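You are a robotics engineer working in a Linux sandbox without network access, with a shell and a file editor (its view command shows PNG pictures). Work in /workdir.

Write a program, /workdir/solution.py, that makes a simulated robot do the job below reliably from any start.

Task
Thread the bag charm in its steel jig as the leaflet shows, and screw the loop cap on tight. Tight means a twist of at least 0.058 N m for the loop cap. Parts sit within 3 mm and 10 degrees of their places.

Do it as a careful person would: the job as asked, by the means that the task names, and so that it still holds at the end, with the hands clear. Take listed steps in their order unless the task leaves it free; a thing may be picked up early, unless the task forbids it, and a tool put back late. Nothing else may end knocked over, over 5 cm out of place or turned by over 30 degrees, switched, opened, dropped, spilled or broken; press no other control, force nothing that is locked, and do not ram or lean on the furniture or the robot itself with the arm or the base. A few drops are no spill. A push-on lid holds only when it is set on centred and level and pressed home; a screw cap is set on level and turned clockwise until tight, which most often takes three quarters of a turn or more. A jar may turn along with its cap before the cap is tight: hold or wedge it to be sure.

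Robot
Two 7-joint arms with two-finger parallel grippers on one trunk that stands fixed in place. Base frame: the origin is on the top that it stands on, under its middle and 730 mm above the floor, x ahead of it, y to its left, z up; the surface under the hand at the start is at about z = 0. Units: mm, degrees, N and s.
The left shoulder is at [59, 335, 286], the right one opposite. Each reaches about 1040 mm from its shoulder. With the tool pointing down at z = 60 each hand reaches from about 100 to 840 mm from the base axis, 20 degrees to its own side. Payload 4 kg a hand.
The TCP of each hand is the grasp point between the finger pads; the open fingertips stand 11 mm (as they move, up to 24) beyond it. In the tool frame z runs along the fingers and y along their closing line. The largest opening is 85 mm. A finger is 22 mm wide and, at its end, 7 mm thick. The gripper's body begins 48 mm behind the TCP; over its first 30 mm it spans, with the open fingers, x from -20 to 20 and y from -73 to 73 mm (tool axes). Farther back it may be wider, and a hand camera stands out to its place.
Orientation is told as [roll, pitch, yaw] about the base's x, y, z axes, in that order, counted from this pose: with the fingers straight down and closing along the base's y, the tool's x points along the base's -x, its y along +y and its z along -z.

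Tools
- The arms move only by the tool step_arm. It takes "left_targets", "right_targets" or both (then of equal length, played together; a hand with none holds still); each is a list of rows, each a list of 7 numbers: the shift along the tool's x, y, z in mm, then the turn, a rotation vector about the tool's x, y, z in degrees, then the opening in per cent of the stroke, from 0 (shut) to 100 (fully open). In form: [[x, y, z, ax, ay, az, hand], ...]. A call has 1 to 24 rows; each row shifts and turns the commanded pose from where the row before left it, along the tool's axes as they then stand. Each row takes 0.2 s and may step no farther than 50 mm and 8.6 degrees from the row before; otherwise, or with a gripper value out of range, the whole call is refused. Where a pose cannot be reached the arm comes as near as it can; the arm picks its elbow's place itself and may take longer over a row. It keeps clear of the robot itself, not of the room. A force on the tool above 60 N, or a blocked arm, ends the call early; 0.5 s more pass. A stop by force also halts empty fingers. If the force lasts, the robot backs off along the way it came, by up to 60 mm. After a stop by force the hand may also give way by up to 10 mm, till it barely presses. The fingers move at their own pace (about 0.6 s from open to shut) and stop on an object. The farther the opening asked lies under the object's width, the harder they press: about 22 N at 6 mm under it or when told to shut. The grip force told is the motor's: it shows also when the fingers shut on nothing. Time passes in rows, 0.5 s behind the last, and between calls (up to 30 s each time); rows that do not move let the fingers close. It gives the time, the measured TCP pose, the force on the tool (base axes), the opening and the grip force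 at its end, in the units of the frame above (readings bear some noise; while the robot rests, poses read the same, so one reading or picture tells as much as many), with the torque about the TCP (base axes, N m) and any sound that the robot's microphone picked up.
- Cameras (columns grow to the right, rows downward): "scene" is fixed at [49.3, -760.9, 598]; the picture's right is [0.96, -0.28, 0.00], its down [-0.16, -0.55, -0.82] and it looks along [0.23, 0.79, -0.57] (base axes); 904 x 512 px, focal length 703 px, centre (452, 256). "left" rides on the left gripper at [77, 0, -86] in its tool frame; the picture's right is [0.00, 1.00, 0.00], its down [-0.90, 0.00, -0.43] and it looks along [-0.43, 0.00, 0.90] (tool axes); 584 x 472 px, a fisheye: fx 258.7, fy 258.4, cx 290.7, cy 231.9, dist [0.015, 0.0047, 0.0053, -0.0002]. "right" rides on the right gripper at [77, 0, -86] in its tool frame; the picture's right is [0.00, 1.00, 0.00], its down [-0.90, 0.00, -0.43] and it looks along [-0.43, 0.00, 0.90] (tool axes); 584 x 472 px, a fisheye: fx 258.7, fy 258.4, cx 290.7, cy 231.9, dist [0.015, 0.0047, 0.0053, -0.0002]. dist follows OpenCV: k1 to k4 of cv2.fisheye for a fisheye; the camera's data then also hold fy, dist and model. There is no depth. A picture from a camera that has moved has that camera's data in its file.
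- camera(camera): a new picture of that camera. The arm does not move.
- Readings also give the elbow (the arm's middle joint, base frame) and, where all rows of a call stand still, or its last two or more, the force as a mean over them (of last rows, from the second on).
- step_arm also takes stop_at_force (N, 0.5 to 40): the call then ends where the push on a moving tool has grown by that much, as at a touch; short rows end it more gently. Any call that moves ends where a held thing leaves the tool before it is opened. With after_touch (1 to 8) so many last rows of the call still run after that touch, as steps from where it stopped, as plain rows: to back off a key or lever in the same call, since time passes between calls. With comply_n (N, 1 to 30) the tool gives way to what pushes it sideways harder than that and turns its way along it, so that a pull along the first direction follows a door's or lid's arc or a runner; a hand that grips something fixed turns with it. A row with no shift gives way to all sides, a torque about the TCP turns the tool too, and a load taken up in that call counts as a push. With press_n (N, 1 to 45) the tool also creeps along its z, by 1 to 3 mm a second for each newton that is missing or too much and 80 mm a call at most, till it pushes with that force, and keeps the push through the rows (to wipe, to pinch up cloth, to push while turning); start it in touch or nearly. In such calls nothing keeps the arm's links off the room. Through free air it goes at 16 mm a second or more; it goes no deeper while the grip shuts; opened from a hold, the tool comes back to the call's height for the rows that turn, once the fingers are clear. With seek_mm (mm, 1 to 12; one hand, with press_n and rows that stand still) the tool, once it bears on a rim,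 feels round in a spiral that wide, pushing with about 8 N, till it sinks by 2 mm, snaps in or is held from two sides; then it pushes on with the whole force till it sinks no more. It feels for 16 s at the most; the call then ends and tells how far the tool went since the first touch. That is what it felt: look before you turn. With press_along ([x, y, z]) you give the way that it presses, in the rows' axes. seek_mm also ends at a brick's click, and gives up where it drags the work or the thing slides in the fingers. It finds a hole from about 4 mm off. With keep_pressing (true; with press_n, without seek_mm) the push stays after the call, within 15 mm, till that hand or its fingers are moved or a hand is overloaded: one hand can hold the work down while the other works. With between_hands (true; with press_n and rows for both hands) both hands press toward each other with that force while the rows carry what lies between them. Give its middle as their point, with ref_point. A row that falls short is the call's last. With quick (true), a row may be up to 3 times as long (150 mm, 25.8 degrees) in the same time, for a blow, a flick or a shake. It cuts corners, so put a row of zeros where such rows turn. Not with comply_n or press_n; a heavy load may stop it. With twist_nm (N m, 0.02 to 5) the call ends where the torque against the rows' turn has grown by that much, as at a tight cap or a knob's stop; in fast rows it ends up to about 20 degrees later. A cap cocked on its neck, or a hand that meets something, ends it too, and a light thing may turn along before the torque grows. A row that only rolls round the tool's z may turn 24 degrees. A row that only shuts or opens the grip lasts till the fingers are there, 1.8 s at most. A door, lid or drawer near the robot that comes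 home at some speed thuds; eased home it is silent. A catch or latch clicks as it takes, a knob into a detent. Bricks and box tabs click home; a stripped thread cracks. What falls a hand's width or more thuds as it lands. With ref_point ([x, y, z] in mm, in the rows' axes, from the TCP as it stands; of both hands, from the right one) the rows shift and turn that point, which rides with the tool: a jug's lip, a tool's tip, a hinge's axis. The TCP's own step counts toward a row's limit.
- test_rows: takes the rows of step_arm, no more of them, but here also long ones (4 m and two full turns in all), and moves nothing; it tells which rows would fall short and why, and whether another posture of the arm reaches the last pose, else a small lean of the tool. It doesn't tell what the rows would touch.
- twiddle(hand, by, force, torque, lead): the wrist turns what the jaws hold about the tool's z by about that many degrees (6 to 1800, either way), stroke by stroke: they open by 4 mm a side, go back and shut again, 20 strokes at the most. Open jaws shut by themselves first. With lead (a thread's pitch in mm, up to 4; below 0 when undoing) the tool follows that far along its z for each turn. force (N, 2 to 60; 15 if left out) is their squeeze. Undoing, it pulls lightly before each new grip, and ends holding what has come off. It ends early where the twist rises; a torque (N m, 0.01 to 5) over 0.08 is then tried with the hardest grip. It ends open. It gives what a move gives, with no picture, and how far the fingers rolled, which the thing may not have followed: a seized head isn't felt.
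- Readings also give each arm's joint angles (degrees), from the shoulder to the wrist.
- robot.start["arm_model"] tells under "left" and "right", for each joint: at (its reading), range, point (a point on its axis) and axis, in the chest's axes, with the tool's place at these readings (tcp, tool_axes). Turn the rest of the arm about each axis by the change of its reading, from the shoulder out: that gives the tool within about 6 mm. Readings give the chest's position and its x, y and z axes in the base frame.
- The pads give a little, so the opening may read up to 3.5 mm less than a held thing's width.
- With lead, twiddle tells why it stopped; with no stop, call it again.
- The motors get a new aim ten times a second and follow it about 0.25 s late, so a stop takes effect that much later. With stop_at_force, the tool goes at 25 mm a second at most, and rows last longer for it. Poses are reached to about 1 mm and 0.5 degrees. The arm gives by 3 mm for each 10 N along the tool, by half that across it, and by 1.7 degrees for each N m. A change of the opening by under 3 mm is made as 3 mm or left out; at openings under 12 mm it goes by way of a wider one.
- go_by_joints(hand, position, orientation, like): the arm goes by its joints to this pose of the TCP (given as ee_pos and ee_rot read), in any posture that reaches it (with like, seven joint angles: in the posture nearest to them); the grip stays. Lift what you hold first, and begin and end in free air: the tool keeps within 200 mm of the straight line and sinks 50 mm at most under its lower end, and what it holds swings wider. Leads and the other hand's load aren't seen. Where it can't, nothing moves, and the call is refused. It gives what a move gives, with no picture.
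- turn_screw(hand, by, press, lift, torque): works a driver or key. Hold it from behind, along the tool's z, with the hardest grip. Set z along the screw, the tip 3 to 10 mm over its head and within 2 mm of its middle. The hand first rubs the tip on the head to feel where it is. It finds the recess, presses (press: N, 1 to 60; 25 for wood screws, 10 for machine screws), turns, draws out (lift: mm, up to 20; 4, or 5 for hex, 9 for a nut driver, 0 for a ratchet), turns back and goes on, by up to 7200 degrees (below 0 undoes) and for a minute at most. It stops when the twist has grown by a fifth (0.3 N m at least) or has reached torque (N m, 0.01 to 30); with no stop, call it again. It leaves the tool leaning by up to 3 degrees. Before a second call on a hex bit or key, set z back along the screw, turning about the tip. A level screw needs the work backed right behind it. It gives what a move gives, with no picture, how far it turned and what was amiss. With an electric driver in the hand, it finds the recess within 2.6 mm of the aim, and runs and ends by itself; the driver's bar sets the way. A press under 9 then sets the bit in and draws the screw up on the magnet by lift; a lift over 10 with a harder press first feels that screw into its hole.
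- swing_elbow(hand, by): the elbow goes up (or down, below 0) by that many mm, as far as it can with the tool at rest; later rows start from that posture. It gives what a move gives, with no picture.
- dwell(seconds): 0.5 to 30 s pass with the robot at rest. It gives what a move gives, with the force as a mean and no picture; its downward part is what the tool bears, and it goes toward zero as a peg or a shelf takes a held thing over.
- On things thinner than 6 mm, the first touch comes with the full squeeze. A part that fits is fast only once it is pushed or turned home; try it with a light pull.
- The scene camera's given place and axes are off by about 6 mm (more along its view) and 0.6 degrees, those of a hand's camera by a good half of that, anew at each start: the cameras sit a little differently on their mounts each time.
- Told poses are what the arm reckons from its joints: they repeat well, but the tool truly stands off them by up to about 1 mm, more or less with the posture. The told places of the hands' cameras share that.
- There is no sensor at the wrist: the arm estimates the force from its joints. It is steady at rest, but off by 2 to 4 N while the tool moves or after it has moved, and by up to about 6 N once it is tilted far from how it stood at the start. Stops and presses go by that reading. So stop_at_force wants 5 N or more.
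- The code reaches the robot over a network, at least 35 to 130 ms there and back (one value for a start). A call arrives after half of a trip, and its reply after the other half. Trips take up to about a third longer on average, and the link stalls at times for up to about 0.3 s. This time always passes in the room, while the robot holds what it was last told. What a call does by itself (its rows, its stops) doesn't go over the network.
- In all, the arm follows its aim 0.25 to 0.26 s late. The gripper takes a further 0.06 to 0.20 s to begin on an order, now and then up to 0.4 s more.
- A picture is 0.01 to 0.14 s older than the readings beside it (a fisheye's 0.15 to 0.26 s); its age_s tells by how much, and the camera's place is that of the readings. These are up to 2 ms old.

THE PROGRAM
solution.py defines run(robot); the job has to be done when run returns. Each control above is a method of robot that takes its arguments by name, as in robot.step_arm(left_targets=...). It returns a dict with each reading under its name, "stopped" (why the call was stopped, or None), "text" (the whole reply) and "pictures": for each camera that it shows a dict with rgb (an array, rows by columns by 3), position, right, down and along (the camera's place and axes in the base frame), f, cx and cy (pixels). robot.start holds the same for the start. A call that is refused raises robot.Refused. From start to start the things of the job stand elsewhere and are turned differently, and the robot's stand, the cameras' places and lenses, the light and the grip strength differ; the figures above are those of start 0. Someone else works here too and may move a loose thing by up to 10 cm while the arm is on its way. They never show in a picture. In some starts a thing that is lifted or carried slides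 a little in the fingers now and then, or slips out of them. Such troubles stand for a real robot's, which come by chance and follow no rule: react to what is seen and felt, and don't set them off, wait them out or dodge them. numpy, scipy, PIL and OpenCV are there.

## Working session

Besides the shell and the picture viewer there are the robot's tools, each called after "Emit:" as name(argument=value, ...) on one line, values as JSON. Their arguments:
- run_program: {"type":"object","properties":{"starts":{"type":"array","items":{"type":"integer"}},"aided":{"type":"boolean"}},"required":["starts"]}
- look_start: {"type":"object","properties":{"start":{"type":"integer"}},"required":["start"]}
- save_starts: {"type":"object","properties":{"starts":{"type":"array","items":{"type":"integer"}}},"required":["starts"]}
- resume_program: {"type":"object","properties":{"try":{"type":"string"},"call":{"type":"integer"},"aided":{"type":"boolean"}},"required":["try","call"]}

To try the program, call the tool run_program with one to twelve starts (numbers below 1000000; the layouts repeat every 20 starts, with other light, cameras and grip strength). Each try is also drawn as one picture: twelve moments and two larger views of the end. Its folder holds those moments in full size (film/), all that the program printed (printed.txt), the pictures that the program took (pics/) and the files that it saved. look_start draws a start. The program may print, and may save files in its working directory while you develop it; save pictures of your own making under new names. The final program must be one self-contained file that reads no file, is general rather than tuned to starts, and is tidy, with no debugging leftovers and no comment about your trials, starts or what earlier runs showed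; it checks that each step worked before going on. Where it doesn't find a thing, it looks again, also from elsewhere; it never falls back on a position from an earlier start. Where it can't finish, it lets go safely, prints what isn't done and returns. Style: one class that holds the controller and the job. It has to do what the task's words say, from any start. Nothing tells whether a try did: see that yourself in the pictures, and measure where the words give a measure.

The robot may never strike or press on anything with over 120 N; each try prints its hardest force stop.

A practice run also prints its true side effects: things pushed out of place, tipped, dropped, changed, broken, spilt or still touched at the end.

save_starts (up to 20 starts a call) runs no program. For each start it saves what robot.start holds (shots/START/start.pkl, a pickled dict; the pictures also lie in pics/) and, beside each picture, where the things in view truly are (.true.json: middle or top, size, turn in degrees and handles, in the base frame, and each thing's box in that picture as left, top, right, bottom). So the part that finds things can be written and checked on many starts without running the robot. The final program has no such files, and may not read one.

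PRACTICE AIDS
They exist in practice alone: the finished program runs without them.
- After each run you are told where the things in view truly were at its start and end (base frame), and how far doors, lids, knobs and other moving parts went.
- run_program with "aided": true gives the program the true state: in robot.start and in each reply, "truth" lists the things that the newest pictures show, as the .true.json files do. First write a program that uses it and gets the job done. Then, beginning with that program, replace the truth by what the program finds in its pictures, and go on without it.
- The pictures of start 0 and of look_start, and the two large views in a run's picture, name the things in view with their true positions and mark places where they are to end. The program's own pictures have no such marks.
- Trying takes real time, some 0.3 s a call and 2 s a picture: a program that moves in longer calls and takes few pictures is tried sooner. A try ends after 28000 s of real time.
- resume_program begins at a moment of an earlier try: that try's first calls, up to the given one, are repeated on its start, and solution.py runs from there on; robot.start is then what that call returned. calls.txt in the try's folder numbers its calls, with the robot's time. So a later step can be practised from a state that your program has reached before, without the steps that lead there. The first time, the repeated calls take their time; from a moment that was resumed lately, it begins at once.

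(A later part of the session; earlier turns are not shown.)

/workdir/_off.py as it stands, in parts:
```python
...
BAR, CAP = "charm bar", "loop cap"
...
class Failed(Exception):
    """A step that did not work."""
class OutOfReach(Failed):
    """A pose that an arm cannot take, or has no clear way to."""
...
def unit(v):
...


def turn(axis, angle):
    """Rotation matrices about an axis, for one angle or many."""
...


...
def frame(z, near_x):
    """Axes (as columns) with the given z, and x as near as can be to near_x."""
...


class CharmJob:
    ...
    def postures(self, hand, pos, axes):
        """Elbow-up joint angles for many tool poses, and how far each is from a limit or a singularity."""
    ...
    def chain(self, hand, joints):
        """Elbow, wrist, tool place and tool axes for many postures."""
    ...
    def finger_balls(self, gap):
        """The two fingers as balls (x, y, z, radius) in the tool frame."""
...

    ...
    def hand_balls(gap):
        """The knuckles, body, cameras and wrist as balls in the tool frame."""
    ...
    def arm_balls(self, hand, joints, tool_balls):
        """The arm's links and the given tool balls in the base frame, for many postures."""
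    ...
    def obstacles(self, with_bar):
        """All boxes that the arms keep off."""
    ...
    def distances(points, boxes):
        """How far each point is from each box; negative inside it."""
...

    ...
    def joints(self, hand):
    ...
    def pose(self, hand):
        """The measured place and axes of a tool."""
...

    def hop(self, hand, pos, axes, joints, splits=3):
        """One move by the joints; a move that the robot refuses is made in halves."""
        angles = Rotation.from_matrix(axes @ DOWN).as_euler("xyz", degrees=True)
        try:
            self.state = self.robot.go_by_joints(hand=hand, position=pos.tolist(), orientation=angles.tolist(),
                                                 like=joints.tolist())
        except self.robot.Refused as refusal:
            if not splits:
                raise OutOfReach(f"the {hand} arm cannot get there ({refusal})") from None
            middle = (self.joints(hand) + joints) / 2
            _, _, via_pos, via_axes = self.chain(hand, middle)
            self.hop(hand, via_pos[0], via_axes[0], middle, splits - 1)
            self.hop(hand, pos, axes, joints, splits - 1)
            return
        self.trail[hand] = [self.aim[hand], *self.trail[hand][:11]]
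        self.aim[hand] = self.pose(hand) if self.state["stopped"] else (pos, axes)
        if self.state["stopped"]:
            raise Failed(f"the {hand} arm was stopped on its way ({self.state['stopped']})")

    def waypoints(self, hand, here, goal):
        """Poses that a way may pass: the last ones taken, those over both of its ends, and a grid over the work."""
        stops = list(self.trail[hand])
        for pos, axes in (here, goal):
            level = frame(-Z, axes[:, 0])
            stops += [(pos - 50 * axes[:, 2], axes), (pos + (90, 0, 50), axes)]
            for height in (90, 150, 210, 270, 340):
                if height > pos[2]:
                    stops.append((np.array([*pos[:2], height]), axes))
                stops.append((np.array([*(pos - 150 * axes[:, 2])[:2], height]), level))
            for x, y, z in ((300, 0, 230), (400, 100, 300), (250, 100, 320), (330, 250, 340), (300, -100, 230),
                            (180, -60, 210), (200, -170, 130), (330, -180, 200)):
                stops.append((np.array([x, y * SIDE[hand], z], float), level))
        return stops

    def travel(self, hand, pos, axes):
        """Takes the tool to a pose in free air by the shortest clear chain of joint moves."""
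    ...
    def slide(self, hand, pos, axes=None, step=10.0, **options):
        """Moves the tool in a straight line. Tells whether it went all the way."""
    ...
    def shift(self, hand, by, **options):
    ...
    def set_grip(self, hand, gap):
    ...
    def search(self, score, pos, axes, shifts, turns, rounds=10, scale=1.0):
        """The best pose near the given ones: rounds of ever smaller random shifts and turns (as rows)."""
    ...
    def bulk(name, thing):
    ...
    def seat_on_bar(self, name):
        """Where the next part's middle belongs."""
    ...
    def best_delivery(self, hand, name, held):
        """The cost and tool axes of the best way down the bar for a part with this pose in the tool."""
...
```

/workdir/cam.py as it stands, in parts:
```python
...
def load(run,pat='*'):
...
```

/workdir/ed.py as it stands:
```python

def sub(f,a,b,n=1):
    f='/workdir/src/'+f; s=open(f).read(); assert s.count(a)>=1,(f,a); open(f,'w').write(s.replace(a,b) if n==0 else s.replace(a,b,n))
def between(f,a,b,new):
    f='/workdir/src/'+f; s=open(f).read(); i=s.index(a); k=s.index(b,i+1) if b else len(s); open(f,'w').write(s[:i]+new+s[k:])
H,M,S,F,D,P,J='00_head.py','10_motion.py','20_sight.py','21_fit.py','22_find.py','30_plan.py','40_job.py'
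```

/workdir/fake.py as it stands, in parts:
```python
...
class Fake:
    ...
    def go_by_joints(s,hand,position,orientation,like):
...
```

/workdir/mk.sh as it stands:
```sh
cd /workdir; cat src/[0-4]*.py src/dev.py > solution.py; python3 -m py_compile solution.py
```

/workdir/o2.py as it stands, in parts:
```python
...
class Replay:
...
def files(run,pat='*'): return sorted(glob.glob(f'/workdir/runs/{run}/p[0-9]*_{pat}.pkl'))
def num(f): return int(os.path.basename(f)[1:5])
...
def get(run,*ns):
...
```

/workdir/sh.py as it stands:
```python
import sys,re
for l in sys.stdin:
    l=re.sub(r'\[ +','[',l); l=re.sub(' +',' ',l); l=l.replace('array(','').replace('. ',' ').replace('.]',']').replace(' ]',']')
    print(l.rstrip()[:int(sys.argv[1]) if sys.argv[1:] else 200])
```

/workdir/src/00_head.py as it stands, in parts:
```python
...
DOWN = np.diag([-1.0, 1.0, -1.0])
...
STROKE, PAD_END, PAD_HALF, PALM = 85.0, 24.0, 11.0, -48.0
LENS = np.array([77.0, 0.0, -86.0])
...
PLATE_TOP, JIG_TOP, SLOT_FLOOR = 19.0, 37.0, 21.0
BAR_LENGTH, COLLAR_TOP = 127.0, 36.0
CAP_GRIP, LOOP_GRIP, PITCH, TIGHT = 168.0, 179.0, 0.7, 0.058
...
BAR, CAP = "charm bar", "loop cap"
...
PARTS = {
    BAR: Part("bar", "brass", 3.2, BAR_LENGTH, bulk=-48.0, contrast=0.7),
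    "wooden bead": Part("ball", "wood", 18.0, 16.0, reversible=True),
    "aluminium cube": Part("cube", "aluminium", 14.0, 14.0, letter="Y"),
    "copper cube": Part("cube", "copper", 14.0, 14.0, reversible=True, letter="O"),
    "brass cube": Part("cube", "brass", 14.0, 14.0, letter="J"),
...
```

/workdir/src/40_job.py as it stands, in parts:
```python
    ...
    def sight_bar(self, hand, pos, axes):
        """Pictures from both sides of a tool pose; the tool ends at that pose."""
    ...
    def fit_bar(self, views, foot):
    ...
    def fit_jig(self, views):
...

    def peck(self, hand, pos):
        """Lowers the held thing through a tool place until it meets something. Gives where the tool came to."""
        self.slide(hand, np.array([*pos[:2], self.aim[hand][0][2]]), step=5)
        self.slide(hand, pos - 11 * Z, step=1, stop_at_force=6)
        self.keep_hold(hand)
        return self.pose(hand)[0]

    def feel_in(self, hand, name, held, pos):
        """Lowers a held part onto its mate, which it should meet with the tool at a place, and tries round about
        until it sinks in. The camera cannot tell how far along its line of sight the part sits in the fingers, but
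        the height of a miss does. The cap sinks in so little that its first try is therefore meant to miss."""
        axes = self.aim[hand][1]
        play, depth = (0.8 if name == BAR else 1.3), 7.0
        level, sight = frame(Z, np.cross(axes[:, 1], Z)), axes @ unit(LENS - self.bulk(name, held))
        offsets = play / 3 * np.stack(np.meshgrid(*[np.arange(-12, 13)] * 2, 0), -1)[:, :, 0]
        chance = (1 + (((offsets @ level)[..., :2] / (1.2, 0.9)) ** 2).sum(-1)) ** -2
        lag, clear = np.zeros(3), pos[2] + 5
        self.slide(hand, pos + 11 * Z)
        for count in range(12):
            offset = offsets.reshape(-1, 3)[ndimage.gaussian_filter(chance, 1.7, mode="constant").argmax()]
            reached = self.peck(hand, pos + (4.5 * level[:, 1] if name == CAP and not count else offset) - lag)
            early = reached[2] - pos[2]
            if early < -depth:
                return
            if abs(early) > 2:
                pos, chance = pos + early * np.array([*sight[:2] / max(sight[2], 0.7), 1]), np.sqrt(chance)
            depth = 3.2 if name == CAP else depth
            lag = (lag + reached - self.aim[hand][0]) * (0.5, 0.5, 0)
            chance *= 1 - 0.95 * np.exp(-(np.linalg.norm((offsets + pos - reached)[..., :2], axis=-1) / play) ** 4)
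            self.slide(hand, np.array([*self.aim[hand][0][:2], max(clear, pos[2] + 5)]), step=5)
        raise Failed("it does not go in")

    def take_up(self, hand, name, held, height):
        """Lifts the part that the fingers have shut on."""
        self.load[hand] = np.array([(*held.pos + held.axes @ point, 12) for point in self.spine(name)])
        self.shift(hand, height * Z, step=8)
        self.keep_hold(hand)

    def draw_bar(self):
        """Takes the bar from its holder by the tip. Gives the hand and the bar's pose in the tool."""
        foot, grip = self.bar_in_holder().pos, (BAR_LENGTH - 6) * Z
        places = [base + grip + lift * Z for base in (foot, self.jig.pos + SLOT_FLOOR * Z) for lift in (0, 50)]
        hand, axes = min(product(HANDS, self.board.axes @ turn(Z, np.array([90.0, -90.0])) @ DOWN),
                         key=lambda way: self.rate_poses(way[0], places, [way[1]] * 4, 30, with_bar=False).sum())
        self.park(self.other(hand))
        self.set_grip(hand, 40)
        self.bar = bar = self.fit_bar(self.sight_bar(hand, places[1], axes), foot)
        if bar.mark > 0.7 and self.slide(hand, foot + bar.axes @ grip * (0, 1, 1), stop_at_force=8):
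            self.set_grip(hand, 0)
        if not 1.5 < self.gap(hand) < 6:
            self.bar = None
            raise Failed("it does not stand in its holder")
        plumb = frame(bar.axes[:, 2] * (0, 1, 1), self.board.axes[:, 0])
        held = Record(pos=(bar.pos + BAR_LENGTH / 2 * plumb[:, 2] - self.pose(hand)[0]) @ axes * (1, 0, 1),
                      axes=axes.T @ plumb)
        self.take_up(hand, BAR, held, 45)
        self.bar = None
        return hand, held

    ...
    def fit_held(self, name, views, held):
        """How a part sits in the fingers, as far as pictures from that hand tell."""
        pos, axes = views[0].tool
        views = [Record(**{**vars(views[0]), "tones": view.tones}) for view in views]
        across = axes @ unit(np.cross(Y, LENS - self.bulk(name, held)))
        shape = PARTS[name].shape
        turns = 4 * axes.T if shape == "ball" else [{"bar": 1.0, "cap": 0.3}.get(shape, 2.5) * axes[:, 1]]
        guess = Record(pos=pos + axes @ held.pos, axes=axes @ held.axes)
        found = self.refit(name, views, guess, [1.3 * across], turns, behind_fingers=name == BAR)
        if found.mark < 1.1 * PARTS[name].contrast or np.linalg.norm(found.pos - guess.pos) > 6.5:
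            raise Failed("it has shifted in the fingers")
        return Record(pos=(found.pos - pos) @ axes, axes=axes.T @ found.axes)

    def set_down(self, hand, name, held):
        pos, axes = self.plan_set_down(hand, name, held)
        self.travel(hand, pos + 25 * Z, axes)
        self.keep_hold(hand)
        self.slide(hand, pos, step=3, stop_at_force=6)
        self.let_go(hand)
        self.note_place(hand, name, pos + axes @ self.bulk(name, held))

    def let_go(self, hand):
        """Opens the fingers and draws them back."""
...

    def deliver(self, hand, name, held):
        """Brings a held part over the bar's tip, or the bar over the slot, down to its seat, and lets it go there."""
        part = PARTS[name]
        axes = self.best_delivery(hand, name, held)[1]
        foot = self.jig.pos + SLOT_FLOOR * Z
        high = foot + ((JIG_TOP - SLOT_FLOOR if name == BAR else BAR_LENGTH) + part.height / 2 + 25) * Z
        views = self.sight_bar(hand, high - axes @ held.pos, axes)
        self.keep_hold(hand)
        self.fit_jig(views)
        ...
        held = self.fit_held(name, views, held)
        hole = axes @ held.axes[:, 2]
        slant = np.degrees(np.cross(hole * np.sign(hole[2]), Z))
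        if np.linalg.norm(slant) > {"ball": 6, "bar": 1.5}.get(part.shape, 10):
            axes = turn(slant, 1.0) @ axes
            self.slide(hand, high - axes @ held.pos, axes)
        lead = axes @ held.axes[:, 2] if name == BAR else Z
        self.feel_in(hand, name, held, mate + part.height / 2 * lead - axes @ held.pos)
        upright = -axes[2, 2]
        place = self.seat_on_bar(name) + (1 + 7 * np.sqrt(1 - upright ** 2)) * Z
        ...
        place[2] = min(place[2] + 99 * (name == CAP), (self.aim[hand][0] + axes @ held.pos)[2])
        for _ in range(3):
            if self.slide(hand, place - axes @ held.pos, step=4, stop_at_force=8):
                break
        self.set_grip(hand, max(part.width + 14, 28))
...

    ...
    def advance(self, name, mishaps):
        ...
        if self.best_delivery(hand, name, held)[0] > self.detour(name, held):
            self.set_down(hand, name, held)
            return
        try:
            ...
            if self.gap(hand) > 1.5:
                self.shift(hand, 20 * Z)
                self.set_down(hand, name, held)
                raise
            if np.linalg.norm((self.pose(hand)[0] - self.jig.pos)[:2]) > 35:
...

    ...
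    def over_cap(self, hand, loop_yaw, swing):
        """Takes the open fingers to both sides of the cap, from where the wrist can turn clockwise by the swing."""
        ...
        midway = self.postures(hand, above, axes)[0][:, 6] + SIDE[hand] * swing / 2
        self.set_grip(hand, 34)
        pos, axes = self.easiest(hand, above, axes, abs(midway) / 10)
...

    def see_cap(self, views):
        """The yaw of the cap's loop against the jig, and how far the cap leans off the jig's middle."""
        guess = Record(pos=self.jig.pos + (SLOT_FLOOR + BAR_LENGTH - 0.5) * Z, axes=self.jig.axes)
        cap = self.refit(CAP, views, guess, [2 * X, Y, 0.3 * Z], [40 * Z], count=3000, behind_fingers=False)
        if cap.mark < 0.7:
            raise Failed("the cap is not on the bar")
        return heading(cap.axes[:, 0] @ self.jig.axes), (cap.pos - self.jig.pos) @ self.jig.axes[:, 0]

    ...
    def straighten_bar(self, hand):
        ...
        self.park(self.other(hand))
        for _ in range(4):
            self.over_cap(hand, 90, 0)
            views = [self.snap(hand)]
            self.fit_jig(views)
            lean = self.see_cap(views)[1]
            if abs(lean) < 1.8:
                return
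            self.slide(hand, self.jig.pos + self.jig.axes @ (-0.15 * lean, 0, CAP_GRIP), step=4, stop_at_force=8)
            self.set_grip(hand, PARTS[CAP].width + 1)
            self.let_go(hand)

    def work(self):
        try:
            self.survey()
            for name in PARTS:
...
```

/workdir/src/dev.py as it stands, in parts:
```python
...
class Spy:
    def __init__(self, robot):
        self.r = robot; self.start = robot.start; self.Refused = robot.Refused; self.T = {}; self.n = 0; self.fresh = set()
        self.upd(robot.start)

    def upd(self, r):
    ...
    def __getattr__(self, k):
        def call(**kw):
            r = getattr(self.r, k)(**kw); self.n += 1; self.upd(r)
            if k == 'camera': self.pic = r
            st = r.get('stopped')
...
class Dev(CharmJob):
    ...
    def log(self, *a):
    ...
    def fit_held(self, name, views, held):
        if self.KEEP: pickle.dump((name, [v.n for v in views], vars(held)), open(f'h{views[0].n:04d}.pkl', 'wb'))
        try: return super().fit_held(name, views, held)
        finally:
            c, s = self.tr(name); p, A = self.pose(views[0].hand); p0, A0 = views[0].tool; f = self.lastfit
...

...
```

```bash
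cd /workdir && for s in 16; do echo "#### $s"; sed -n '/== loop cap/,$p' runs/022_start$s/log.txt | python3 sh.py 175; done; grep -n twiddle runs/022_start16/calls.txt | cut -c1-120; echo; sed -n '/== loop cap/,/not in its/p' runs/022_start17/log.txt | python3 sh.py 175 | head -12;  sed -n '/== wooden/,/not in its/p' runs/022_start14/log.txt | python3 sh.py 175 | head -12
```

```text
#### 16
335 780 == loop cap
347 812 fit loop cap [340, 344, 347] [180.6 -217.6 7] m 2.03 tilt 90 yaw -149 err [0.5 0.6 0] T yaw -149 tilt 90
347 812 fit brass cube [340, 344, 347] [180.3 -216.5 7] m 1.03 tilt 89 yaw -151 err [-54.7 -207.5 -101] T yaw 0 tilt 0
347 812 shows locate True col 0.82
347 812 plan 10.3 right seat [7.1 0 20.1] z [0.4 -0.6 -0.7] gap 30.0 0.2s
348 818 plan 6.9 left seat [5.7 0 20.7] z [0.3 -0.4 -0.9] gap 30.0 0.2s
353 829 hover [180.6 -217.7 7] m 2.24 tilt 90 yaw -149 err [0.5 0.5 0] T yaw -149 tilt 90
367 851 bar tip [-1.6 -0.9] m 1.55 jig [235.8 -8.8] -0.2 1.56 [236 -9 84] T yaw -90 tilt 0
367 851 held [5.7 0 20.1] -> [5.4 0 19.9] turn [-0 0 -0] m 2.35 true [4 -0.8 20] T yaw -40 tilt 1
373 861 pecks [-3.3 3.3 1.1] [0.2 0.1 -3.9]
379 870 shows seated True col 0.81 [236.9 -8.6 150] m 1.66 tilt 0 yaw -97 err [-1.1 1.4 0] T yaw -84 tilt 1
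379 870 == tighten ([238., -10., 150]), 'T yaw -84 tilt 1')
 STOP 404 twiddle the twist at the wrist rose to the torque asked for
 twiddle 404 ['fingers rolled: 48.0', 'strokes: 2', 'stopped: the twist at the wrist rose to the torque asked for'] [59.6, 18.2, -2.4, 113.4, 1.5, 48.4, 16.5]
407 1057 cap yaw -47 lean -1.1 ([235., -9., 147]), 'T yaw -49 tilt 0') jig [235.8 -8.8 0] ([235., -10., 23]), 'T yaw -92 tilt 0')
416 1066 cap yaw 129 lean -0.6 ([235., -9., 147]), 'T yaw -49 tilt 0') jig [235.8 -8.8 0] ([235., -10., 23]), 'T yaw -92 tilt 0')
421 1080 feel left [-1.4 2.1 -1.3] 0.5 2.3 [266.9 27.3 53.7]
423 1086 feel left [-0.5 0.8 0.7] 0.27 1.7 [267.4 27.8 42.9]
425 1089 feel left [0.2 3.9 5.5] 0.23 2.3 [268.8 28.4 41.1]
427 1092 feel left [-1 3.1 10.8] 0.24 3.1 [269 28.3 40.9]
429 1095 feel left [-0.3 2 12.9] 0.25 3.1 [269 28.3 40.8]
436 1107 feel right [-0.3 -0.6 -0.5] 0.35 4.0 [234.6 -9.6 179.2]
438 1111 feel right [0.6 -1.8 -1.5] 0.29 4.4 [234.5 -9.6 179.2]
440 1114 feel right [0.2 -1 -1] 0.34 4.8 [234.3 -9.6 179.2]
444 1118 tight ([234., -10., 147]), 'T yaw -97 tilt 0')
450 1134 cap yaw 86 lean 0.1 ([234., -10., 147]), 'T yaw -97 tilt 0') jig [234.4 -10.3 0] ([234., -11., 23]), 'T yaw -92 tilt 0')
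The charm is threaded and its cap is tight.
451 1137 END cpu 44
384:384 893.0 s twiddle
386:386 908.7 s twiddle
388:388 924.7 s twiddle
390:390 940.3 s twiddle
392:392 955.8 s twiddle
394:394 971.1 s twiddle
396:396 986.4 s twiddle
398:398 1001.7 s twiddle
400:400 1017.3 s twiddle
402:402 1032.9 s twiddle
404:404 1054.4 s twiddle

286 610 == loop cap
297 632 fit loop cap [290, 294, 297] [166.6 240.1 7] m 1.69 tilt 90 yaw 1 err [0.7 0.1 0] T yaw -179 tilt 90
297 632 fit brass cube [290, 294, 297] [168.5 240 8.8] m 0.97 tilt 140 yaw 17 err [-116.5 198 -99.2] T yaw 0 tilt 0
297 632 shows locate True col 0.82
297 632 plan 12.5 left seat [7.1 0 20.1] z [-0 0.7 -0.7] gap 30.0 0.2s
298 640 plan 7.0 right seat [-7.1 0 20.1] z [-0 0.8 -0.6] gap 30.0 0.3s
303 652 hover [166.1 241.5 7] m 1.74 tilt 90 yaw 1 err [0.2 1.5 0] T yaw -179 tilt 90
315 673 bar tip [-0.4 -10.1] m 1.43 jig [286.5 42.3] -0.1 1.40 [285 37 85] T yaw -90 tilt 5
315 673 held [-7.4 0 19.7] -> [-7.5 0 19.6] turn [-0 -0 -0] m 2.32 true [-7.6 0.6 19.1] T yaw -42 tilt 0
321 684 pecks [-3.2 -2.3 0.2] [0.9 -0.9 -9.3]
 HEARD 323 thud
327 693 shows seated False col 0.00 [280 41.7 150] m 1.43 tilt 0 yaw -139 err [-118 242.7 143] T yaw 172 tilt 90
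60 129 == wooden bead
72 155 fit wooden bead [65, 68, 72] [296.7 -92.9 17] m 2.57 tilt 180 yaw 28 err [-0.3 0.1 0] T yaw 140 tilt 0
72 155 shows locate True col 0.80
72 155 plan 4.2 right seat [-3.8 0 20.8] z [-0.1 0.2 -1] gap 34.0 0.9s
74 164 plan 4.2 left seat [3.3 0 21.4] z [-0.1 0.1 -1] gap 34.0 1.3s
78 170 hover [297 -93.3 17] m 2.04 tilt 180 yaw 28 err [0 -0.3 0] T yaw 140 tilt 0
89 183 bar tip [-1.1 -0.4] m 1.08 jig [186 40.5] -0.1 1.39 [186 41 84] T yaw -90 tilt 0
89 183 held [3.4 -0 21.7] -> [2.7 0 21.2] turn [-25.9 22.2 0.4] m 1.43 true [8.4 0.1 13.1] T yaw 130 tilt 59
93 192 pecks [-0.2 -0.3 -12.1]
99 208 shows seated False col 0.07 [183.8 41.5 65] m 0.74 tilt 0 yaw -1 err [27.8 189.5 47] T yaw -26 tilt 108
103 223 shows seated False col 0.08 [184.7 48.5 64.7] m 0.49 tilt 0 yaw 0 err [28.7 196.5 46.7] T yaw -26 tilt 108
106 232 shows seated False col 0.13 [183.7 39.8 64.9] m 0.34 tilt 0 yaw 1 err [27.7 187.8 46.9] T yaw -26 tilt 108
```

```bash
cd /workdir && cat > hs.py <<'E'
import sys,glob,re,numpy as np
np.set_printoptions(precision=1,suppress=True)
S={}
for pat in sys.argv[1:]:
  for d in sorted(glob.glob(f'runs/{pat}*')):
    name=None
    for l in open(d+'/log.txt'):
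        if ' == ' in l: name=l.split('== ')[1][:5]
        if '  held ' in l and 'None' not in l:
            a=[np.array(x.split(),float) for x in re.findall(r'\[([^\]]*)\]',l)]; m=float(re.search(r' m (-?[\d.]+)',l)[1]); tilt=int(l.split()[-1])
            sl=np.linalg.norm(a[3]-a[0]); t=np.linalg.norm(a[2])
            if sl>3 or t>8: print(d[5:],l.split()[0],name,'slide',a[3]-a[0],'fit',a[1]-a[0],'turn %.0f m %.2f tilt'%(t,m),tilt)
            else: S.setdefault(name,[]).append((m,t))
for k,v in S.items(): v=np.array(v); print(k,len(v),'m min %.2f'%v[:,0].min(),'turn max %.1f'%v[:,1].max())
E
python3 hs.py 020 022; sed -n '/== pink/,/== loop/p' runs/022_start17/log.txt | python3 sh.py 175 | grep -e plan -e tip -e held -e peck -e seated; sed -n '278,286p' runs/022_start17/calls.txt | cut -c1-100
```

```text
022_start14 89 woode slide [ 5.   0.1 -8.6] fit [-0.7  0.  -0.5] turn 34 m 1.43 tilt 59
022_start14 245 coppe slide [-1.2 -0.2  3.8] fit [1.2 0.  0.8] turn 3 m 1.80 tilt 0
022_start4 197 brass slide [ 1.9 -0.7  3.4] fit [ 2.4 -0.   1.9] turn 3 m 1.81 tilt 5
022_start4 313 loop  slide [ 2.5  0.5 -1.9] fit [ 0.3 -0.   0.2] turn 0 m 2.29 tilt 1
charm 12 m min 0.90 turn max 0.6
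woode 11 m min 2.18 turn max 5.5
alumi 11 m min 1.62 turn max 7.5
coppe 10 m min 2.07 turn max 2.9
brass 10 m min 1.92 turn max 7.9
pink  11 m min 1.83 turn max 1.4
teal  11 m min 2.32 turn max 3.5
loop  11 m min 1.97 turn max 0.1
222 491 plan 0.5 left seat [0 0 20.5] z [-0 -0 -1] gap 36.0 0.9s
240 523 bar tip [0.7 -0.3] m 1.38 jig [286.2 41] 0.0 1.46 [286 41 84] T yaw -90 tilt 0
240 523 held [0.1 0 20] -> [0.1 0 20] turn [-0 1.4 0] m 2.01 true [-0.3 -0.7 20.3] T yaw -162 tilt 1
243 530 pecks [-0.3 -0.3 -10.6]
249 544 shows seated True col 0.96 [285.5 40.1 120] m 1.26 tilt 0 yaw -0 err [0.5 -0.9 0] T yaw -163 tilt 0
260 562 plan 1.5 left seat [2.9 0 19.9] z [-0.1 0.3 -1] gap 33.0 0.9s
277 589 bar tip [-0.8 -0.1] m 1.32 jig [286 40.8] 0.0 1.33 [286 41 84] T yaw -90 tilt 0
277 589 held [2.8 -0 20.4] -> [2.4 0 20.1] turn [0.3 0.4 0.1] m 2.50 true [3.1 0 20.8] T yaw 125 tilt 0
280 596 pecks [0.6 -0.8 -12.2]
286 610 shows seated True col 0.82 [286.4 40.5 132.5] m 1.28 tilt 0 yaw -1 err [0.4 -0.5 0.5] T yaw 126 tilt 0
278 590.6 s step_arm
279 591.4 s step_arm
280 596.4 s step_arm
281 597.5 s step_arm
282 598.7 s step_arm
283 600.2 s step_arm
284 608.7 s go_by_joints
285 609.7 s dwell
286 609.8 s camera
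```

```bash
cd /workdir && cat > tb.py <<'E'
import sys,glob,pickle
run,a,b=sys.argv[1],int(sys.argv[2]),int(sys.argv[3]); names=sys.argv[4:]; last=None
for f in sorted(glob.glob(f'runs/{run}/p[0-9]*.pkl')):
    n=int(f.split('/p')[-1][:4])
    if a<=n<=b:
        d=pickle.load(open(f,'rb')); T={t['name']:t for t in d['truth'] or []}
        s=[(T[k]['centre'],T[k]['yaw'],T[k].get('tilt')) for k in names if k in T]
        if s and s!=last: print(n,d['tag'],d['cam'],*s)
        last=s or last
E
python3 tb.py 022_start17 280 400 "charm bar"; python3 tb.py 022_start17 280 400 "beading jig";  sed -n '297,324p' runs/022_start17/calls.txt | cut -c1-100 | tr '\n' ';'; for r in runs/022*; do echo $r $(python3 tb.py ${r#runs/} 0 999 leaflet | wc -l) $(python3 tb.py ${r#runs/} 0 999 "black work board" | wc -l) $(python3 tb.py ${r#runs/} 0 999 "white bead" | wc -l)  $(python3 tb.py ${r#runs/} 0 999 "purple bead" | wc -l); done
```

```text
286 seated left ([286.0, 41.0, 84.0], -90.0, 0)
311 sight_bar right ([285.0, 37.0, 85.0], -90.0, 5)
327 seated right ([286.0, 45.0, 85.0], -90.0, 5)
286 seated left ([286.0, 41.0, 23.0], -90.0, 0)
297 631.9 s camera;298 640.3 s go_by_joints;299 641.3 s step_arm;300 649.3 s go_by_joints;301 650.9 s go_by_joints;302 652.0 s dwell;303 652.0 s camera;304 653.1 s step_arm;305 655.0 s step_arm;306 656.0 s step_arm;307 657.4 s step_arm;308 659.5 s go_by_joints;309 667.3 s go_by_joints;310 668.4 s dwell;311 668.4 s camera;312 670.3 s go_by_joints;313 671.3 s dwell;314 671.4 s camera;315 672.7 s go_by_joints;316 674.3 s step_arm;317 675.1 s step_arm;318 678.7 s step_arm;319 679.5 s step_arm;320 680.3 s step_arm;321 684.0 s step_arm;322 685.2 s step_arm;323 686.6 s step_arm;324 688.1 s step_arm;runs/022_start1 1 1 1 1
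runs/022_start10 1 1 1 1
runs/022_start14 1 1 1 1
runs/022_start16 1 1 1 1
runs/022_start17 1 1 1 1
runs/022_start18 1 1 1 1
runs/022_start19 1 1 1 1
runs/022_start4 1 1 1 1
runs/022_start5 1 1 1 1
runs/022_start7 1 1 1 1
```

```bash
cd /workdir && cat > t_tmp.py <<'E'
from o2 import *
run='022_start17'
for n in (286,290,294,297,303,311):
    j,(v,)=get(run,n); print(n,v.hand,v.T.get(BAR,{}).get('tilt'),j.pose(v.hand)[0],j.pose(v.hand)[1][:,2],j.joints(v.hand))
j,(v,)=get(run,303); j2,(v2,)=get(run,311)
h='right'; p,A=j.pose(h); p=p+30*A[:,2]+25*Z; j.aim[h]=(p,A); j.state[h+'_joint angles']=j.postures(h,p,A)[0][0]; j.opening[h]=0; j.load[h]=np.array([[-7,0,20,12.]])
print(j.joints(h))
def hop(hand,pos,axes,joints):
    way=np.linspace(j.joints(h),joints,120); tool=np.concatenate([j.hand_balls(14),j.finger_balls(14),j.load[h]])
    B=j.arm_balls(h,way,tool); d=j.distances(B[...,:3].reshape(-1,3),j.obstacles(True)[-2:]).min(1).reshape(B.shape[:2])-B[...,3]
    i,k=np.unravel_index(d.argmin(),d.shape); print('hop',pos,joints,'min %.1f at %d ball %d'%(d.min(),i,k),B[i,k],'ends',d[0].min(),d[-1].min()); j.state[h+'_joint angles']=joints
j.hop=hop
j.travel(h,*v2.d['job']['aim'][h])
E
python3 t_tmp.py
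```

```text
286 left 0 [251.6  29.7 249.2] [ 0.43 -0.27 -0.86] [ 66.   -3.4  -8.3 130.7  36.7  34.5 144.6]
290 left 0 [192.7 177.3  57.8] [ 0.31  0.5  -0.81] [ 82.4  38.   -0.7 132.5  32.5  44.2  98.8]
294 left 0 [215.6 313.8  79.9] [-0.56  0.29 -0.77] [ 16.5  37.3  -1.5 125.8   8.2  56.   70.4]
297 left 0 [230.1 224.9  57.9] [-0.39 -0.37 -0.84] [  -0.9   35.2    1.8  136.1  -35.3   40.  -103.5]
303 right 0 [167.1 203.   41.7] [-0.01  0.82 -0.57] [ 67.1  54.6  -1.4 133.1  20.5 -61.9   4.6]
311 right 5 [246.6 -13.9 191.8] [-0.36  0.44 -0.82] [ 31.3  19.6   0.5 119.2 -43.1  56.  -52.3]
[ 69.98  52.68   0.   129.38  20.42 -57.03   0.88]
hop [166.71 227.6  210.  ] [ 69.98  25.21   0.   127.51  34.97 -30.72 -18.69] min 70.4 at 0 ball 21 [169.35  59.49 166.83  41.  ] ends 70.40897369384766 129.5689239501953
hop [246.51 -13.66 191.89] [ 30.94  19.55   0.   119.3  -43.37  55.68 -52.05] min 20.9 at 63 ball 12 [332.5   27.81 156.02  20.  ] ends 129.5689239501953 47.6323356628418
```

```bash
cd /workdir && python3 mk_exp.py 022_start17 308 <<'E'
def exp(j,robot):
    h='right'; j.log(j.pose(h)[0],j.joints(h))
    q0=j.joints(h); p0,A0=j.pose(h)
    q1=np.array([30.94,19.55,0,119.3,-43.37,55.68,-52.05]); _,_,p,A=j.chain(h,q1)
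    j.hop(h,p[0],A[0],q1); j.log(j.state['time_s'],j.pose(h)[0],j.joints(h)); print(j.state['text'][-300:])
E
```

```text
(no output)
```

Emit:
resume_program(try="022_start17", call=308, aided=true)

```text
start 17: the program ran to its end; ended at 668 s after 2 calls; force stops 0; side effects: charm loop is still touched; picture: runs/023_start17/film.png
truly, at the start (base frame, mm): charm bar middle [378.0, 166.0, 72.0], turned -90.0 degrees; wooden bead middle [158.0, -184.0, 8.0], turned -137.0 degrees; aluminium cube middle [104.0, 146.0, 7.0], turned -85.0 degrees; copper cube middle [351.0, -56.0, 16.0], turned 99.0 degrees; brass cube middle [326.0, -235.0, 7.0], turned 159.0 degrees; pink bead middle [214.0, 28.0, 14.0], turned -141.0 degrees; teal bead middle [107.0, 107.0, 8.0], turned 88.0 degrees; loop cap middle [172.0, 124.0, 7.0], turned 174.0 degrees; leaflet middle [566.0, 27.0, 133.0], turned -91.0 degrees; white bead middle [306.0, -114.0, 14.0], turned -90.0 degrees; purple bead middle [244.0, -54.0, 17.0], turned -90.0 degrees; beading jig middle [286.0, 41.0, 23.0], turned -90.0 degrees; black work board middle [306.0, 41.0, 12.0], turned -90.0 degrees
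truly, at the end (base frame, mm): charm bar middle [286.0, 41.0, 84.0], turned -90.0 degrees; wooden bead middle [285.0, 41.0, 65.0], turned 29.0 degrees; aluminium cube middle [286.0, 41.0, 80.0], turned -180.0 degrees; copper cube middle [286.0, 42.0, 94.0], turned 90.0 degrees; brass cube middle [285.0, 42.0, 108.0], turned 0.0 degrees; pink bead middle [285.0, 41.0, 120.0], turned -163.0 degrees; teal bead middle [286.0, 41.0, 132.0], turned 126.0 degrees; loop cap middle [235.0, -1.0, 186.0], turned -42.0 degrees; purple bead middle [244.0, -54.0, 17.0], turned -90.0 degrees; beading jig middle [286.0, 41.0, 23.0], turned -90.0 degrees; black work board middle [306.0, 41.0, 12.0], turned -90.0 degrees; white bead middle [306.0, -114.0, 14.0], turned -90.0 degrees; leaflet middle [566.0, 27.0, 133.0], turned -91.0 degrees
```

```bash
cd /workdir && d=$(ls -d runs/023*); cat $d/log.txt; ls $d/film; tail -3 $d/calls.txt
```

```text
309 661 [166.4 228.8 210.1] [ 67.2  25.3  -3.5 126.9  34.2 -29.2 -17.4]
310 668 667.6 [246.5 -13.6 192.1] [ 29.9  19.6  -1.2 119.3 -42.9  55.5 -52.4]
0.4, 0.7, 1.0]
right_ft_torque: [-0.11, 0.02, -0.12]
right_finger_gap: 14.0
right_grasp_force: 23.1
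right_joint angles: [29.9, 19.6, -1.2, 119.3, -42.9, 55.5, -52.4]
right_elbow: [184.9, -264.9, 682.1]
chest position: [0.1, -0.1, 285.6]
chest axes: [[1.0, 0.0, 0.0], [0.0, 1.0, 0.0], [0.0, 0.0, 1.0]]
00_0s.png
01_29s.png
02_71s.png
03_113s.png
04_142s.png
05_182s.png
06_233s.png
07_292s.png
08_361s.png
09_445s.png
10_549s.png
11_668s.png
308 659.5 s go_by_joints
309 660.6 s dwell
310 667.6 s go_by_joints
```

```bash
cd /workdir && d=$(ls -d runs/023*); for t in 29 71 113 142 182 233 292 361 445 549; do awk -v t=$t '$2>t-3 && $2<t+3 {printf "%s:%s ", $2, substr($4,1,4)} END {print " <-" t}' $d/calls.txt; done; head -3 $d/calls.txt
```

```text
29.0:go_b 30.0:dwel 30.1:came  <-29
71.4:go_b 72.4:dwel 72.5:came  <-71
111.6:go_b 112.6:dwel 112.7:came 114.3:go_b 115.4:dwel 115.4:came  <-113
139.8:step 141.7:step  <-142
181.9:go_b 183.0:dwel 183.0:came  <-182
230.8:go_b 231.8:dwel 231.8:came 233.3:step  <-233
292.0:go_b 293.0:dwel 293.1:came 294.8:go_b  <-292
358.9:step 360.8:go_b 361.9:dwel 361.9:came 363.6:go_b  <-361
443.1:go_b 444.7:step 445.5:step  <-445
548.3:go_b 549.3:go_b 550.3:dwel 550.4:came  <-549
1 7.6 s go_by_joints
2 16.1 s go_by_joints
3 17.2 s dwell
```

```bash
cd /workdir && cat > t_tmp.py <<'E'
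from o2 import *
j=CharmJob(Replay()); R=[]
for run in ('022_start17','022_start10','022_start14','022_start5'):
    last=None
    for f in files(run):
        d=pickle.load(open(f,'rb')); n=num(f)
        if last and n-last[0]==3 and d['cam']==last[1]['cam']:
            h=d['cam']; q0,q1=np.array(last[1]['last'][h+'_joint angles']),np.array(d['last'][h+'_joint angles'])
            e,w,p,A=j.chain(h,np.linspace(q0,q1,40)); sink=min(p[0,2],p[-1,2])-p[:,2].min(); u=unit(p[-1]-p[0]); dev=np.linalg.norm(np.cross(p-p[0],u),axis=1).max()
            L=np.linalg.norm(np.diff(p,axis=0),axis=1).sum()
            R.append((d['last']['time_s']-last[1]['last']['time_s']-1.6,abs(q1-q0).max(),abs(q1-q0).argmax(),L,sink,dev))
        last=n,d
R=np.array(R); print(len(R)); R=R[R[:,1]>40]; r=R[:,1]/R[:,0]; o=np.argsort(r)
print(np.percentile(r,[5,25,50,75,95])); np.set_printoptions(precision=1)
print(np.column_stack([r,R])[o[:10]]); print(np.column_stack([r,R])[np.argsort(-R[:,4])[:8]])
E
python3 t_tmp.py
```

```text
131
[17.01 18.35 18.69 19.28 19.49]
[[ 16.4   2.9  47.7   0.  240.    0.   20.8]
 [ 16.7   2.5  41.8   6.   76.1   0.    9.7]
 [ 16.8   2.5  41.9   6.  105.    0.   20.2]
 [ 16.9   2.4  40.5   6.  103.8   0.   20.5]
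 [ 16.9   2.7  45.7   4.  119.5   0.1  31.9]
 [ 17.    2.4  40.9   6.  104.9   0.   21.5]
 [ 17.1   4.1  70.2   6.  159.   14.5  24. ]
 [ 17.2   3.3  56.8   6.   49.9   0.    8.9]
 [ 17.3   3.4  58.8   6.   48.5   0.    7.2]
 [ 17.3   2.9  50.2   6.   55.3   0.   14.4]]
[[ 18.    3.   53.9   4.  150.2  24.8  46. ]
 [ 18.3   5.4  99.    6.  184.8  16.8  45.3]
 [ 18.2   4.7  85.5   6.  127.1  14.7  30.7]
 [ 17.1   4.1  70.2   6.  159.   14.5  24. ]
 [ 18.6   6.4 119.2   6.  172.3  12.6  34. ]
 [ 18.4   5.5 101.3   6.  178.2  10.6  64.2]
 [ 18.6   5.5 102.4   6.  149.2   9.9  60. ]
 [ 19.1   8.  152.5   6.   65.5   8.   25.5]]
```

```bash
cd /workdir && cp -r src src_022 && python3 - <<'E'
from ed import *
between(M,"    def hop(self","    def waypoints",'''    def hop(self, hand, pos, axes, joints, splits=3):
        """One straight move by the joints. Where the tool would bow out far, the robot takes a way of its own
        choosing: such a move, or one that it refuses, is made in halves."""
        way = np.linspace(self.joints(hand), joints, 9)
        _, _, places, turns = self.chain(hand, way)
        sag = min(places[0, 2], pos[2]) - places[:, 2].min()
        bow = np.linalg.norm(places - np.linspace(places[0], pos, 9), axis=1).max()
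        if sag < 35 and bow < 170:
            angles = Rotation.from_matrix(axes @ DOWN).as_euler("xyz", degrees=True)
            with suppress(self.robot.Refused):
                self.state = self.robot.go_by_joints(hand=hand, position=pos.tolist(), orientation=angles.tolist(),
                                                     like=joints.tolist())
                self.trail[hand] = [self.aim[hand], *self.trail[hand][:11]]
                self.aim[hand] = self.pose(hand) if self.state["stopped"] else (pos, axes)
                if self.state["stopped"]:
                    raise Failed(f"the {hand} arm was stopped on its way ({self.state['stopped']})")
                return
        if not splits:
            raise OutOfReach(f"the {hand} arm cannot get there")
        self.hop(hand, places[4], turns[4], way[4], splits - 1)
        self.hop(hand, pos, axes, joints, splits - 1)

''')
between(J,"    def peck(self","    def take_up",'''    def peck(self, hand, name, held, place, sinks):
        """Lowers a held part until it meets its mate, which should be when its middle is at the place. Gives how far
        the tool was off its aim, or None if the part has sunk in by one of the given depths. The camera cannot tell
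        how far along its line of sight a part sits in the fingers, but the height of a miss does."""
        axes = self.aim[hand][1]
        pos = place - axes @ held.pos
        self.slide(hand, np.array([*pos[:2], min(self.aim[hand][0][2], pos[2] + 11)]), step=5)
        self.slide(hand, pos - 11 * Z, step=1, stop_at_force=6)
        self.keep_hold(hand)
        off = self.pose(hand)[0] - pos
        if sinks and sinks[0] < -off[2] < sinks[1]:
            return None
        sight = axes @ unit(LENS - self.bulk(name, held)) if abs(off[2]) > 2 else Z
        early = off[2] if off[2] > -8 else 0.0
        held.pos = held.pos - early * np.array([*sight[:2] / max(sight[2], 0.7), 1]) @ axes
        self.slide(hand, pos + (5 + max(early, 0)) * Z, step=5)
        return off * (1, 1, 0)

    def feel_in(self, hand, name, held, place, tries):
        """Tries a held part on its mate at the likeliest spots round a place. Tells whether it has sunk in."""
        play, sinks = {BAR: (0.8, (7, 20)), CAP: (1.3, (3, 8))}.get(name, (1.3, (7, 20)))
        level = frame(Z, np.cross(self.aim[hand][1][:, 1], Z))
        offsets = play / 3 * np.stack(np.meshgrid(*[np.arange(-12, 13)] * 2, 0), -1)[:, :, 0]
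        chance, lag = (1 + (((offsets @ level)[..., :2] / (1.2, 0.9)) ** 2).sum(-1)) ** -2, 0
        for _ in range(tries):
            aim = offsets.reshape(-1, 3)[ndimage.gaussian_filter(chance, 1.7, mode="constant").argmax()] - lag
            off = self.peck(hand, name, held, place + aim, sinks)
            if off is None:
                return True
            chance *= 1 - 0.95 * np.exp(-(np.linalg.norm(offsets - aim - off, axis=-1) / play) ** 4)
            lag = (lag + off) / 2
        return False

''')
between(J,"    def deliver(self","        upright = -axes[2, 2]",'''    def find_mate(self, name, views):
        """The jig's slot for the bar, the bar's tip for any other part."""
        self.fit_jig(views)
        if name == BAR:
            return self.jig.pos + JIG_TOP * Z
        bar = self.fit_bar(views, self.jig.pos + SLOT_FLOOR * Z)
        if bar.mark < 0.6:
            raise Failed("the bar's tip is not to be seen")
        return bar.pos + BAR_LENGTH * bar.axes[:, 2]

    def insert(self, hand, name, held):
        """Sets a held part on the bar's tip, or the bar in the slot, looking anew after a few misses."""
        part, axes = PARTS[name], self.best_delivery(hand, name, held)[1]
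        high = self.jig.pos + ((JIG_TOP if name == BAR else SLOT_FLOOR + BAR_LENGTH) + part.height / 2 + 25) * Z
        for tries in (1, 4, 12):
            views = self.sight_bar(hand, high - axes @ held.pos, axes)
            self.keep_hold(hand)
            mate = self.find_mate(name, views)
            self.fit_held(name, views, held)
            hole = axes @ held.axes[:, 2]
            slant = np.degrees(np.cross(hole * np.sign(hole[2]), Z))
            if np.linalg.norm(slant) > {"ball": 6, "bar": 1.5}.get(part.shape, 10):
                axes = turn(slant, 1.0) @ axes
                self.slide(hand, high - axes @ held.pos, axes)
            place = mate + part.height / 2 * (axes @ held.axes[:, 2] if name == BAR else Z)
            if name == CAP and tries == 1:
                # The cap sinks in so little that the height of a sure miss has to be felt first.
                self.peck(hand, name, held, place + 4.5 * unit(axes[:, 1] * (1, 1, 0)), None)
            elif self.feel_in(hand, name, held, place, tries):
                return
            self.shift(hand, 20 * Z)
        raise Failed("it does not go in")

    def deliver(self, hand, name, held):
        """Takes a held part down to its seat, as far as the hand can follow, and lets it go."""
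        self.insert(hand, name, held)
        part, (pos, axes) = PARTS[name], self.aim[hand]
''')
between(J,"        upright = -axes[2, 2]","        for _ in range(3):\n            if self.slide",'''        upright, height = -axes[2, 2], (pos + axes @ held.pos)[2]
        place = self.seat_on_bar(name) + (1 + 7 * np.hypot(*axes[:2, 2])) * Z
        if name != BAR:
            place[2] = max(place[2], SLOT_FLOOR + BAR_LENGTH - (held.pos[2] - PALM - 3) / upright)
        place[2] = height if name == CAP else min(place[2], height)
''')
sub(J,'''        """How a part sits in the fingers, as far as pictures from that hand tell."""''','''        """Corrects how a part sits in the fingers, as far as pictures from that hand tell."""''')
sub(J,'''        if found.mark < 1.1 * PARTS[name].contrast or np.linalg.norm(found.pos - guess.pos) > 6.5:
            raise Failed("it has shifted in the fingers")
        return Record(pos=(found.pos - pos) @ axes, axes=axes.T @ found.axes)
''','''        if (found.mark < 1.1 * PARTS[name].contrast or np.linalg.norm(found.pos - guess.pos) > 6.5
                or found.axes[:, 2] @ guess.axes[:, 2] < np.cos(np.radians(15))):
            raise Failed("it has shifted in the fingers")
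        held.pos, held.axes = (found.pos - pos) @ axes, axes.T @ found.axes
''')
sub(J,'''                self.shift(hand, 20 * Z)
                self.set_down(hand, name, held)
''','''                self.set_down(hand, name, held)
''')
sub(J,'(cap.pos - self.jig.pos) @ self.jig.axes[:, 0]','(cap.pos - self.jig.pos) * (1, 1, 0)')
sub(J,'[2 * X, Y, 0.3 * Z], [40 * Z], count=3000','[2 * X, 2 * Y, 0.3 * Z], [40 * Z], count=5000')
between(J,"        for _ in range(4):\n            self.over_cap","    def work",'''        self.over_cap(hand, 90, 0)
        for _ in range(4):
            views = self.sight_bar(hand, *self.aim[hand])
            self.fit_jig(views)
            lean = self.see_cap(views)[1]
            if np.linalg.norm(lean) < 1.8:
                return
            self.over_cap(hand, 90 * (abs(lean[0]) > abs(lean[1])), 0)
            self.slide(hand, self.jig.pos + CAP_GRIP * Z - 0.15 * np.clip(lean, -5, 5), step=4, stop_at_force=8)
            self.set_grip(hand, PARTS[CAP].width + 1)
            self.let_go(hand)

''')
sub(J,'self.set_grip(hand, 34)','self.set_grip(hand, 40)')
between('dev.py',"    def feel_in(","    def set_down",'''    def insert(self, hand, name, held):
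        self.pecks = []
        try: return super().insert(hand, name, held)
        finally: self.log('  pecks', *self.pecks)

    peck_at = None

    def peck(self, hand, name, held, place, sinks):
        self.peck_at = self.mate * (1, 1, 0) + place * Z - self.aim[hand][1] @ held.pos
        try: return super().peck(hand, name, held, place, sinks)
        finally: self.peck_at = None

    def find_mate(self, *a):
        self.mate = super().find_mate(*a); return self.mate

    def keep_hold(self, hand):
        if self.peck_at is not None: self.pecks.append(self.pose(hand)[0] - self.peck_at)
        super().keep_hold(hand)

''')
sub('dev.py',"        try: return super().fit_held(name, views, held)\n","        real, held = held, Record(**vars(held))\n        try: return super().fit_held(name, views, real)\n")
sub('dev.py','''            r = getattr(self.r, k)(**kw); self.n += 1; self.upd(r)
''','''            cpu = time.process_time() - self.cpu
            try: r = getattr(self.r, k)(**kw)
            except self.Refused as e: print('   REFUSED', self.n, k, str(e)[:100]); raise
            self.n += 1; self.upd(r)
            if k == 'go_by_joints':
                key = kw['hand'] + '_joint angles'; dq = abs(np.subtract(r[key], self.last[key])).max(); dt = r['time_s'] - self.last['time_s'] - cpu
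                if dt > dq / 20 + 1.9: print('   SLOW', self.n, '%.0f deg %.1f s' % (dq, dt), np.array(self.last[kw['hand'] + '_ee_pos']), np.array(kw['position']))
            if 'left_joint angles' in r: self.last = r; self.cpu = time.process_time()
''')
sub('dev.py',"        self.upd(robot.start)\n","        self.upd(robot.start); self.last = robot.start; self.cpu = time.process_time()\n")
E
sh mk.sh; sed -n '/def deliver/,/def seated/p' src/40_job.py
```

```text
    def deliver(self, hand, name, held):
        """Takes a held part down to its seat, as far as the hand can follow, and lets it go."""
        self.insert(hand, name, held)
        part, (pos, axes) = PARTS[name], self.aim[hand]
        upright, height = -axes[2, 2], (pos + axes @ held.pos)[2]
        place = self.seat_on_bar(name) + (1 + 7 * np.hypot(*axes[:2, 2])) * Z
        if name != BAR:
            place[2] = max(place[2], SLOT_FLOOR + BAR_LENGTH - (held.pos[2] - PALM - 3) / upright)
        place[2] = height if name == CAP else min(place[2], height)
        for _ in range(3):
            if self.slide(hand, place - axes @ held.pos, step=4, stop_at_force=8):
                break
        self.set_grip(hand, max(part.width + 14, 28))
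        self.load[hand] = EMPTY
        self.slide(hand, np.array([*self.aim[hand][0][:2], SLOT_FLOOR + BAR_LENGTH + 38 + 20 * upright]))

    def seated(self, hand, name):
```

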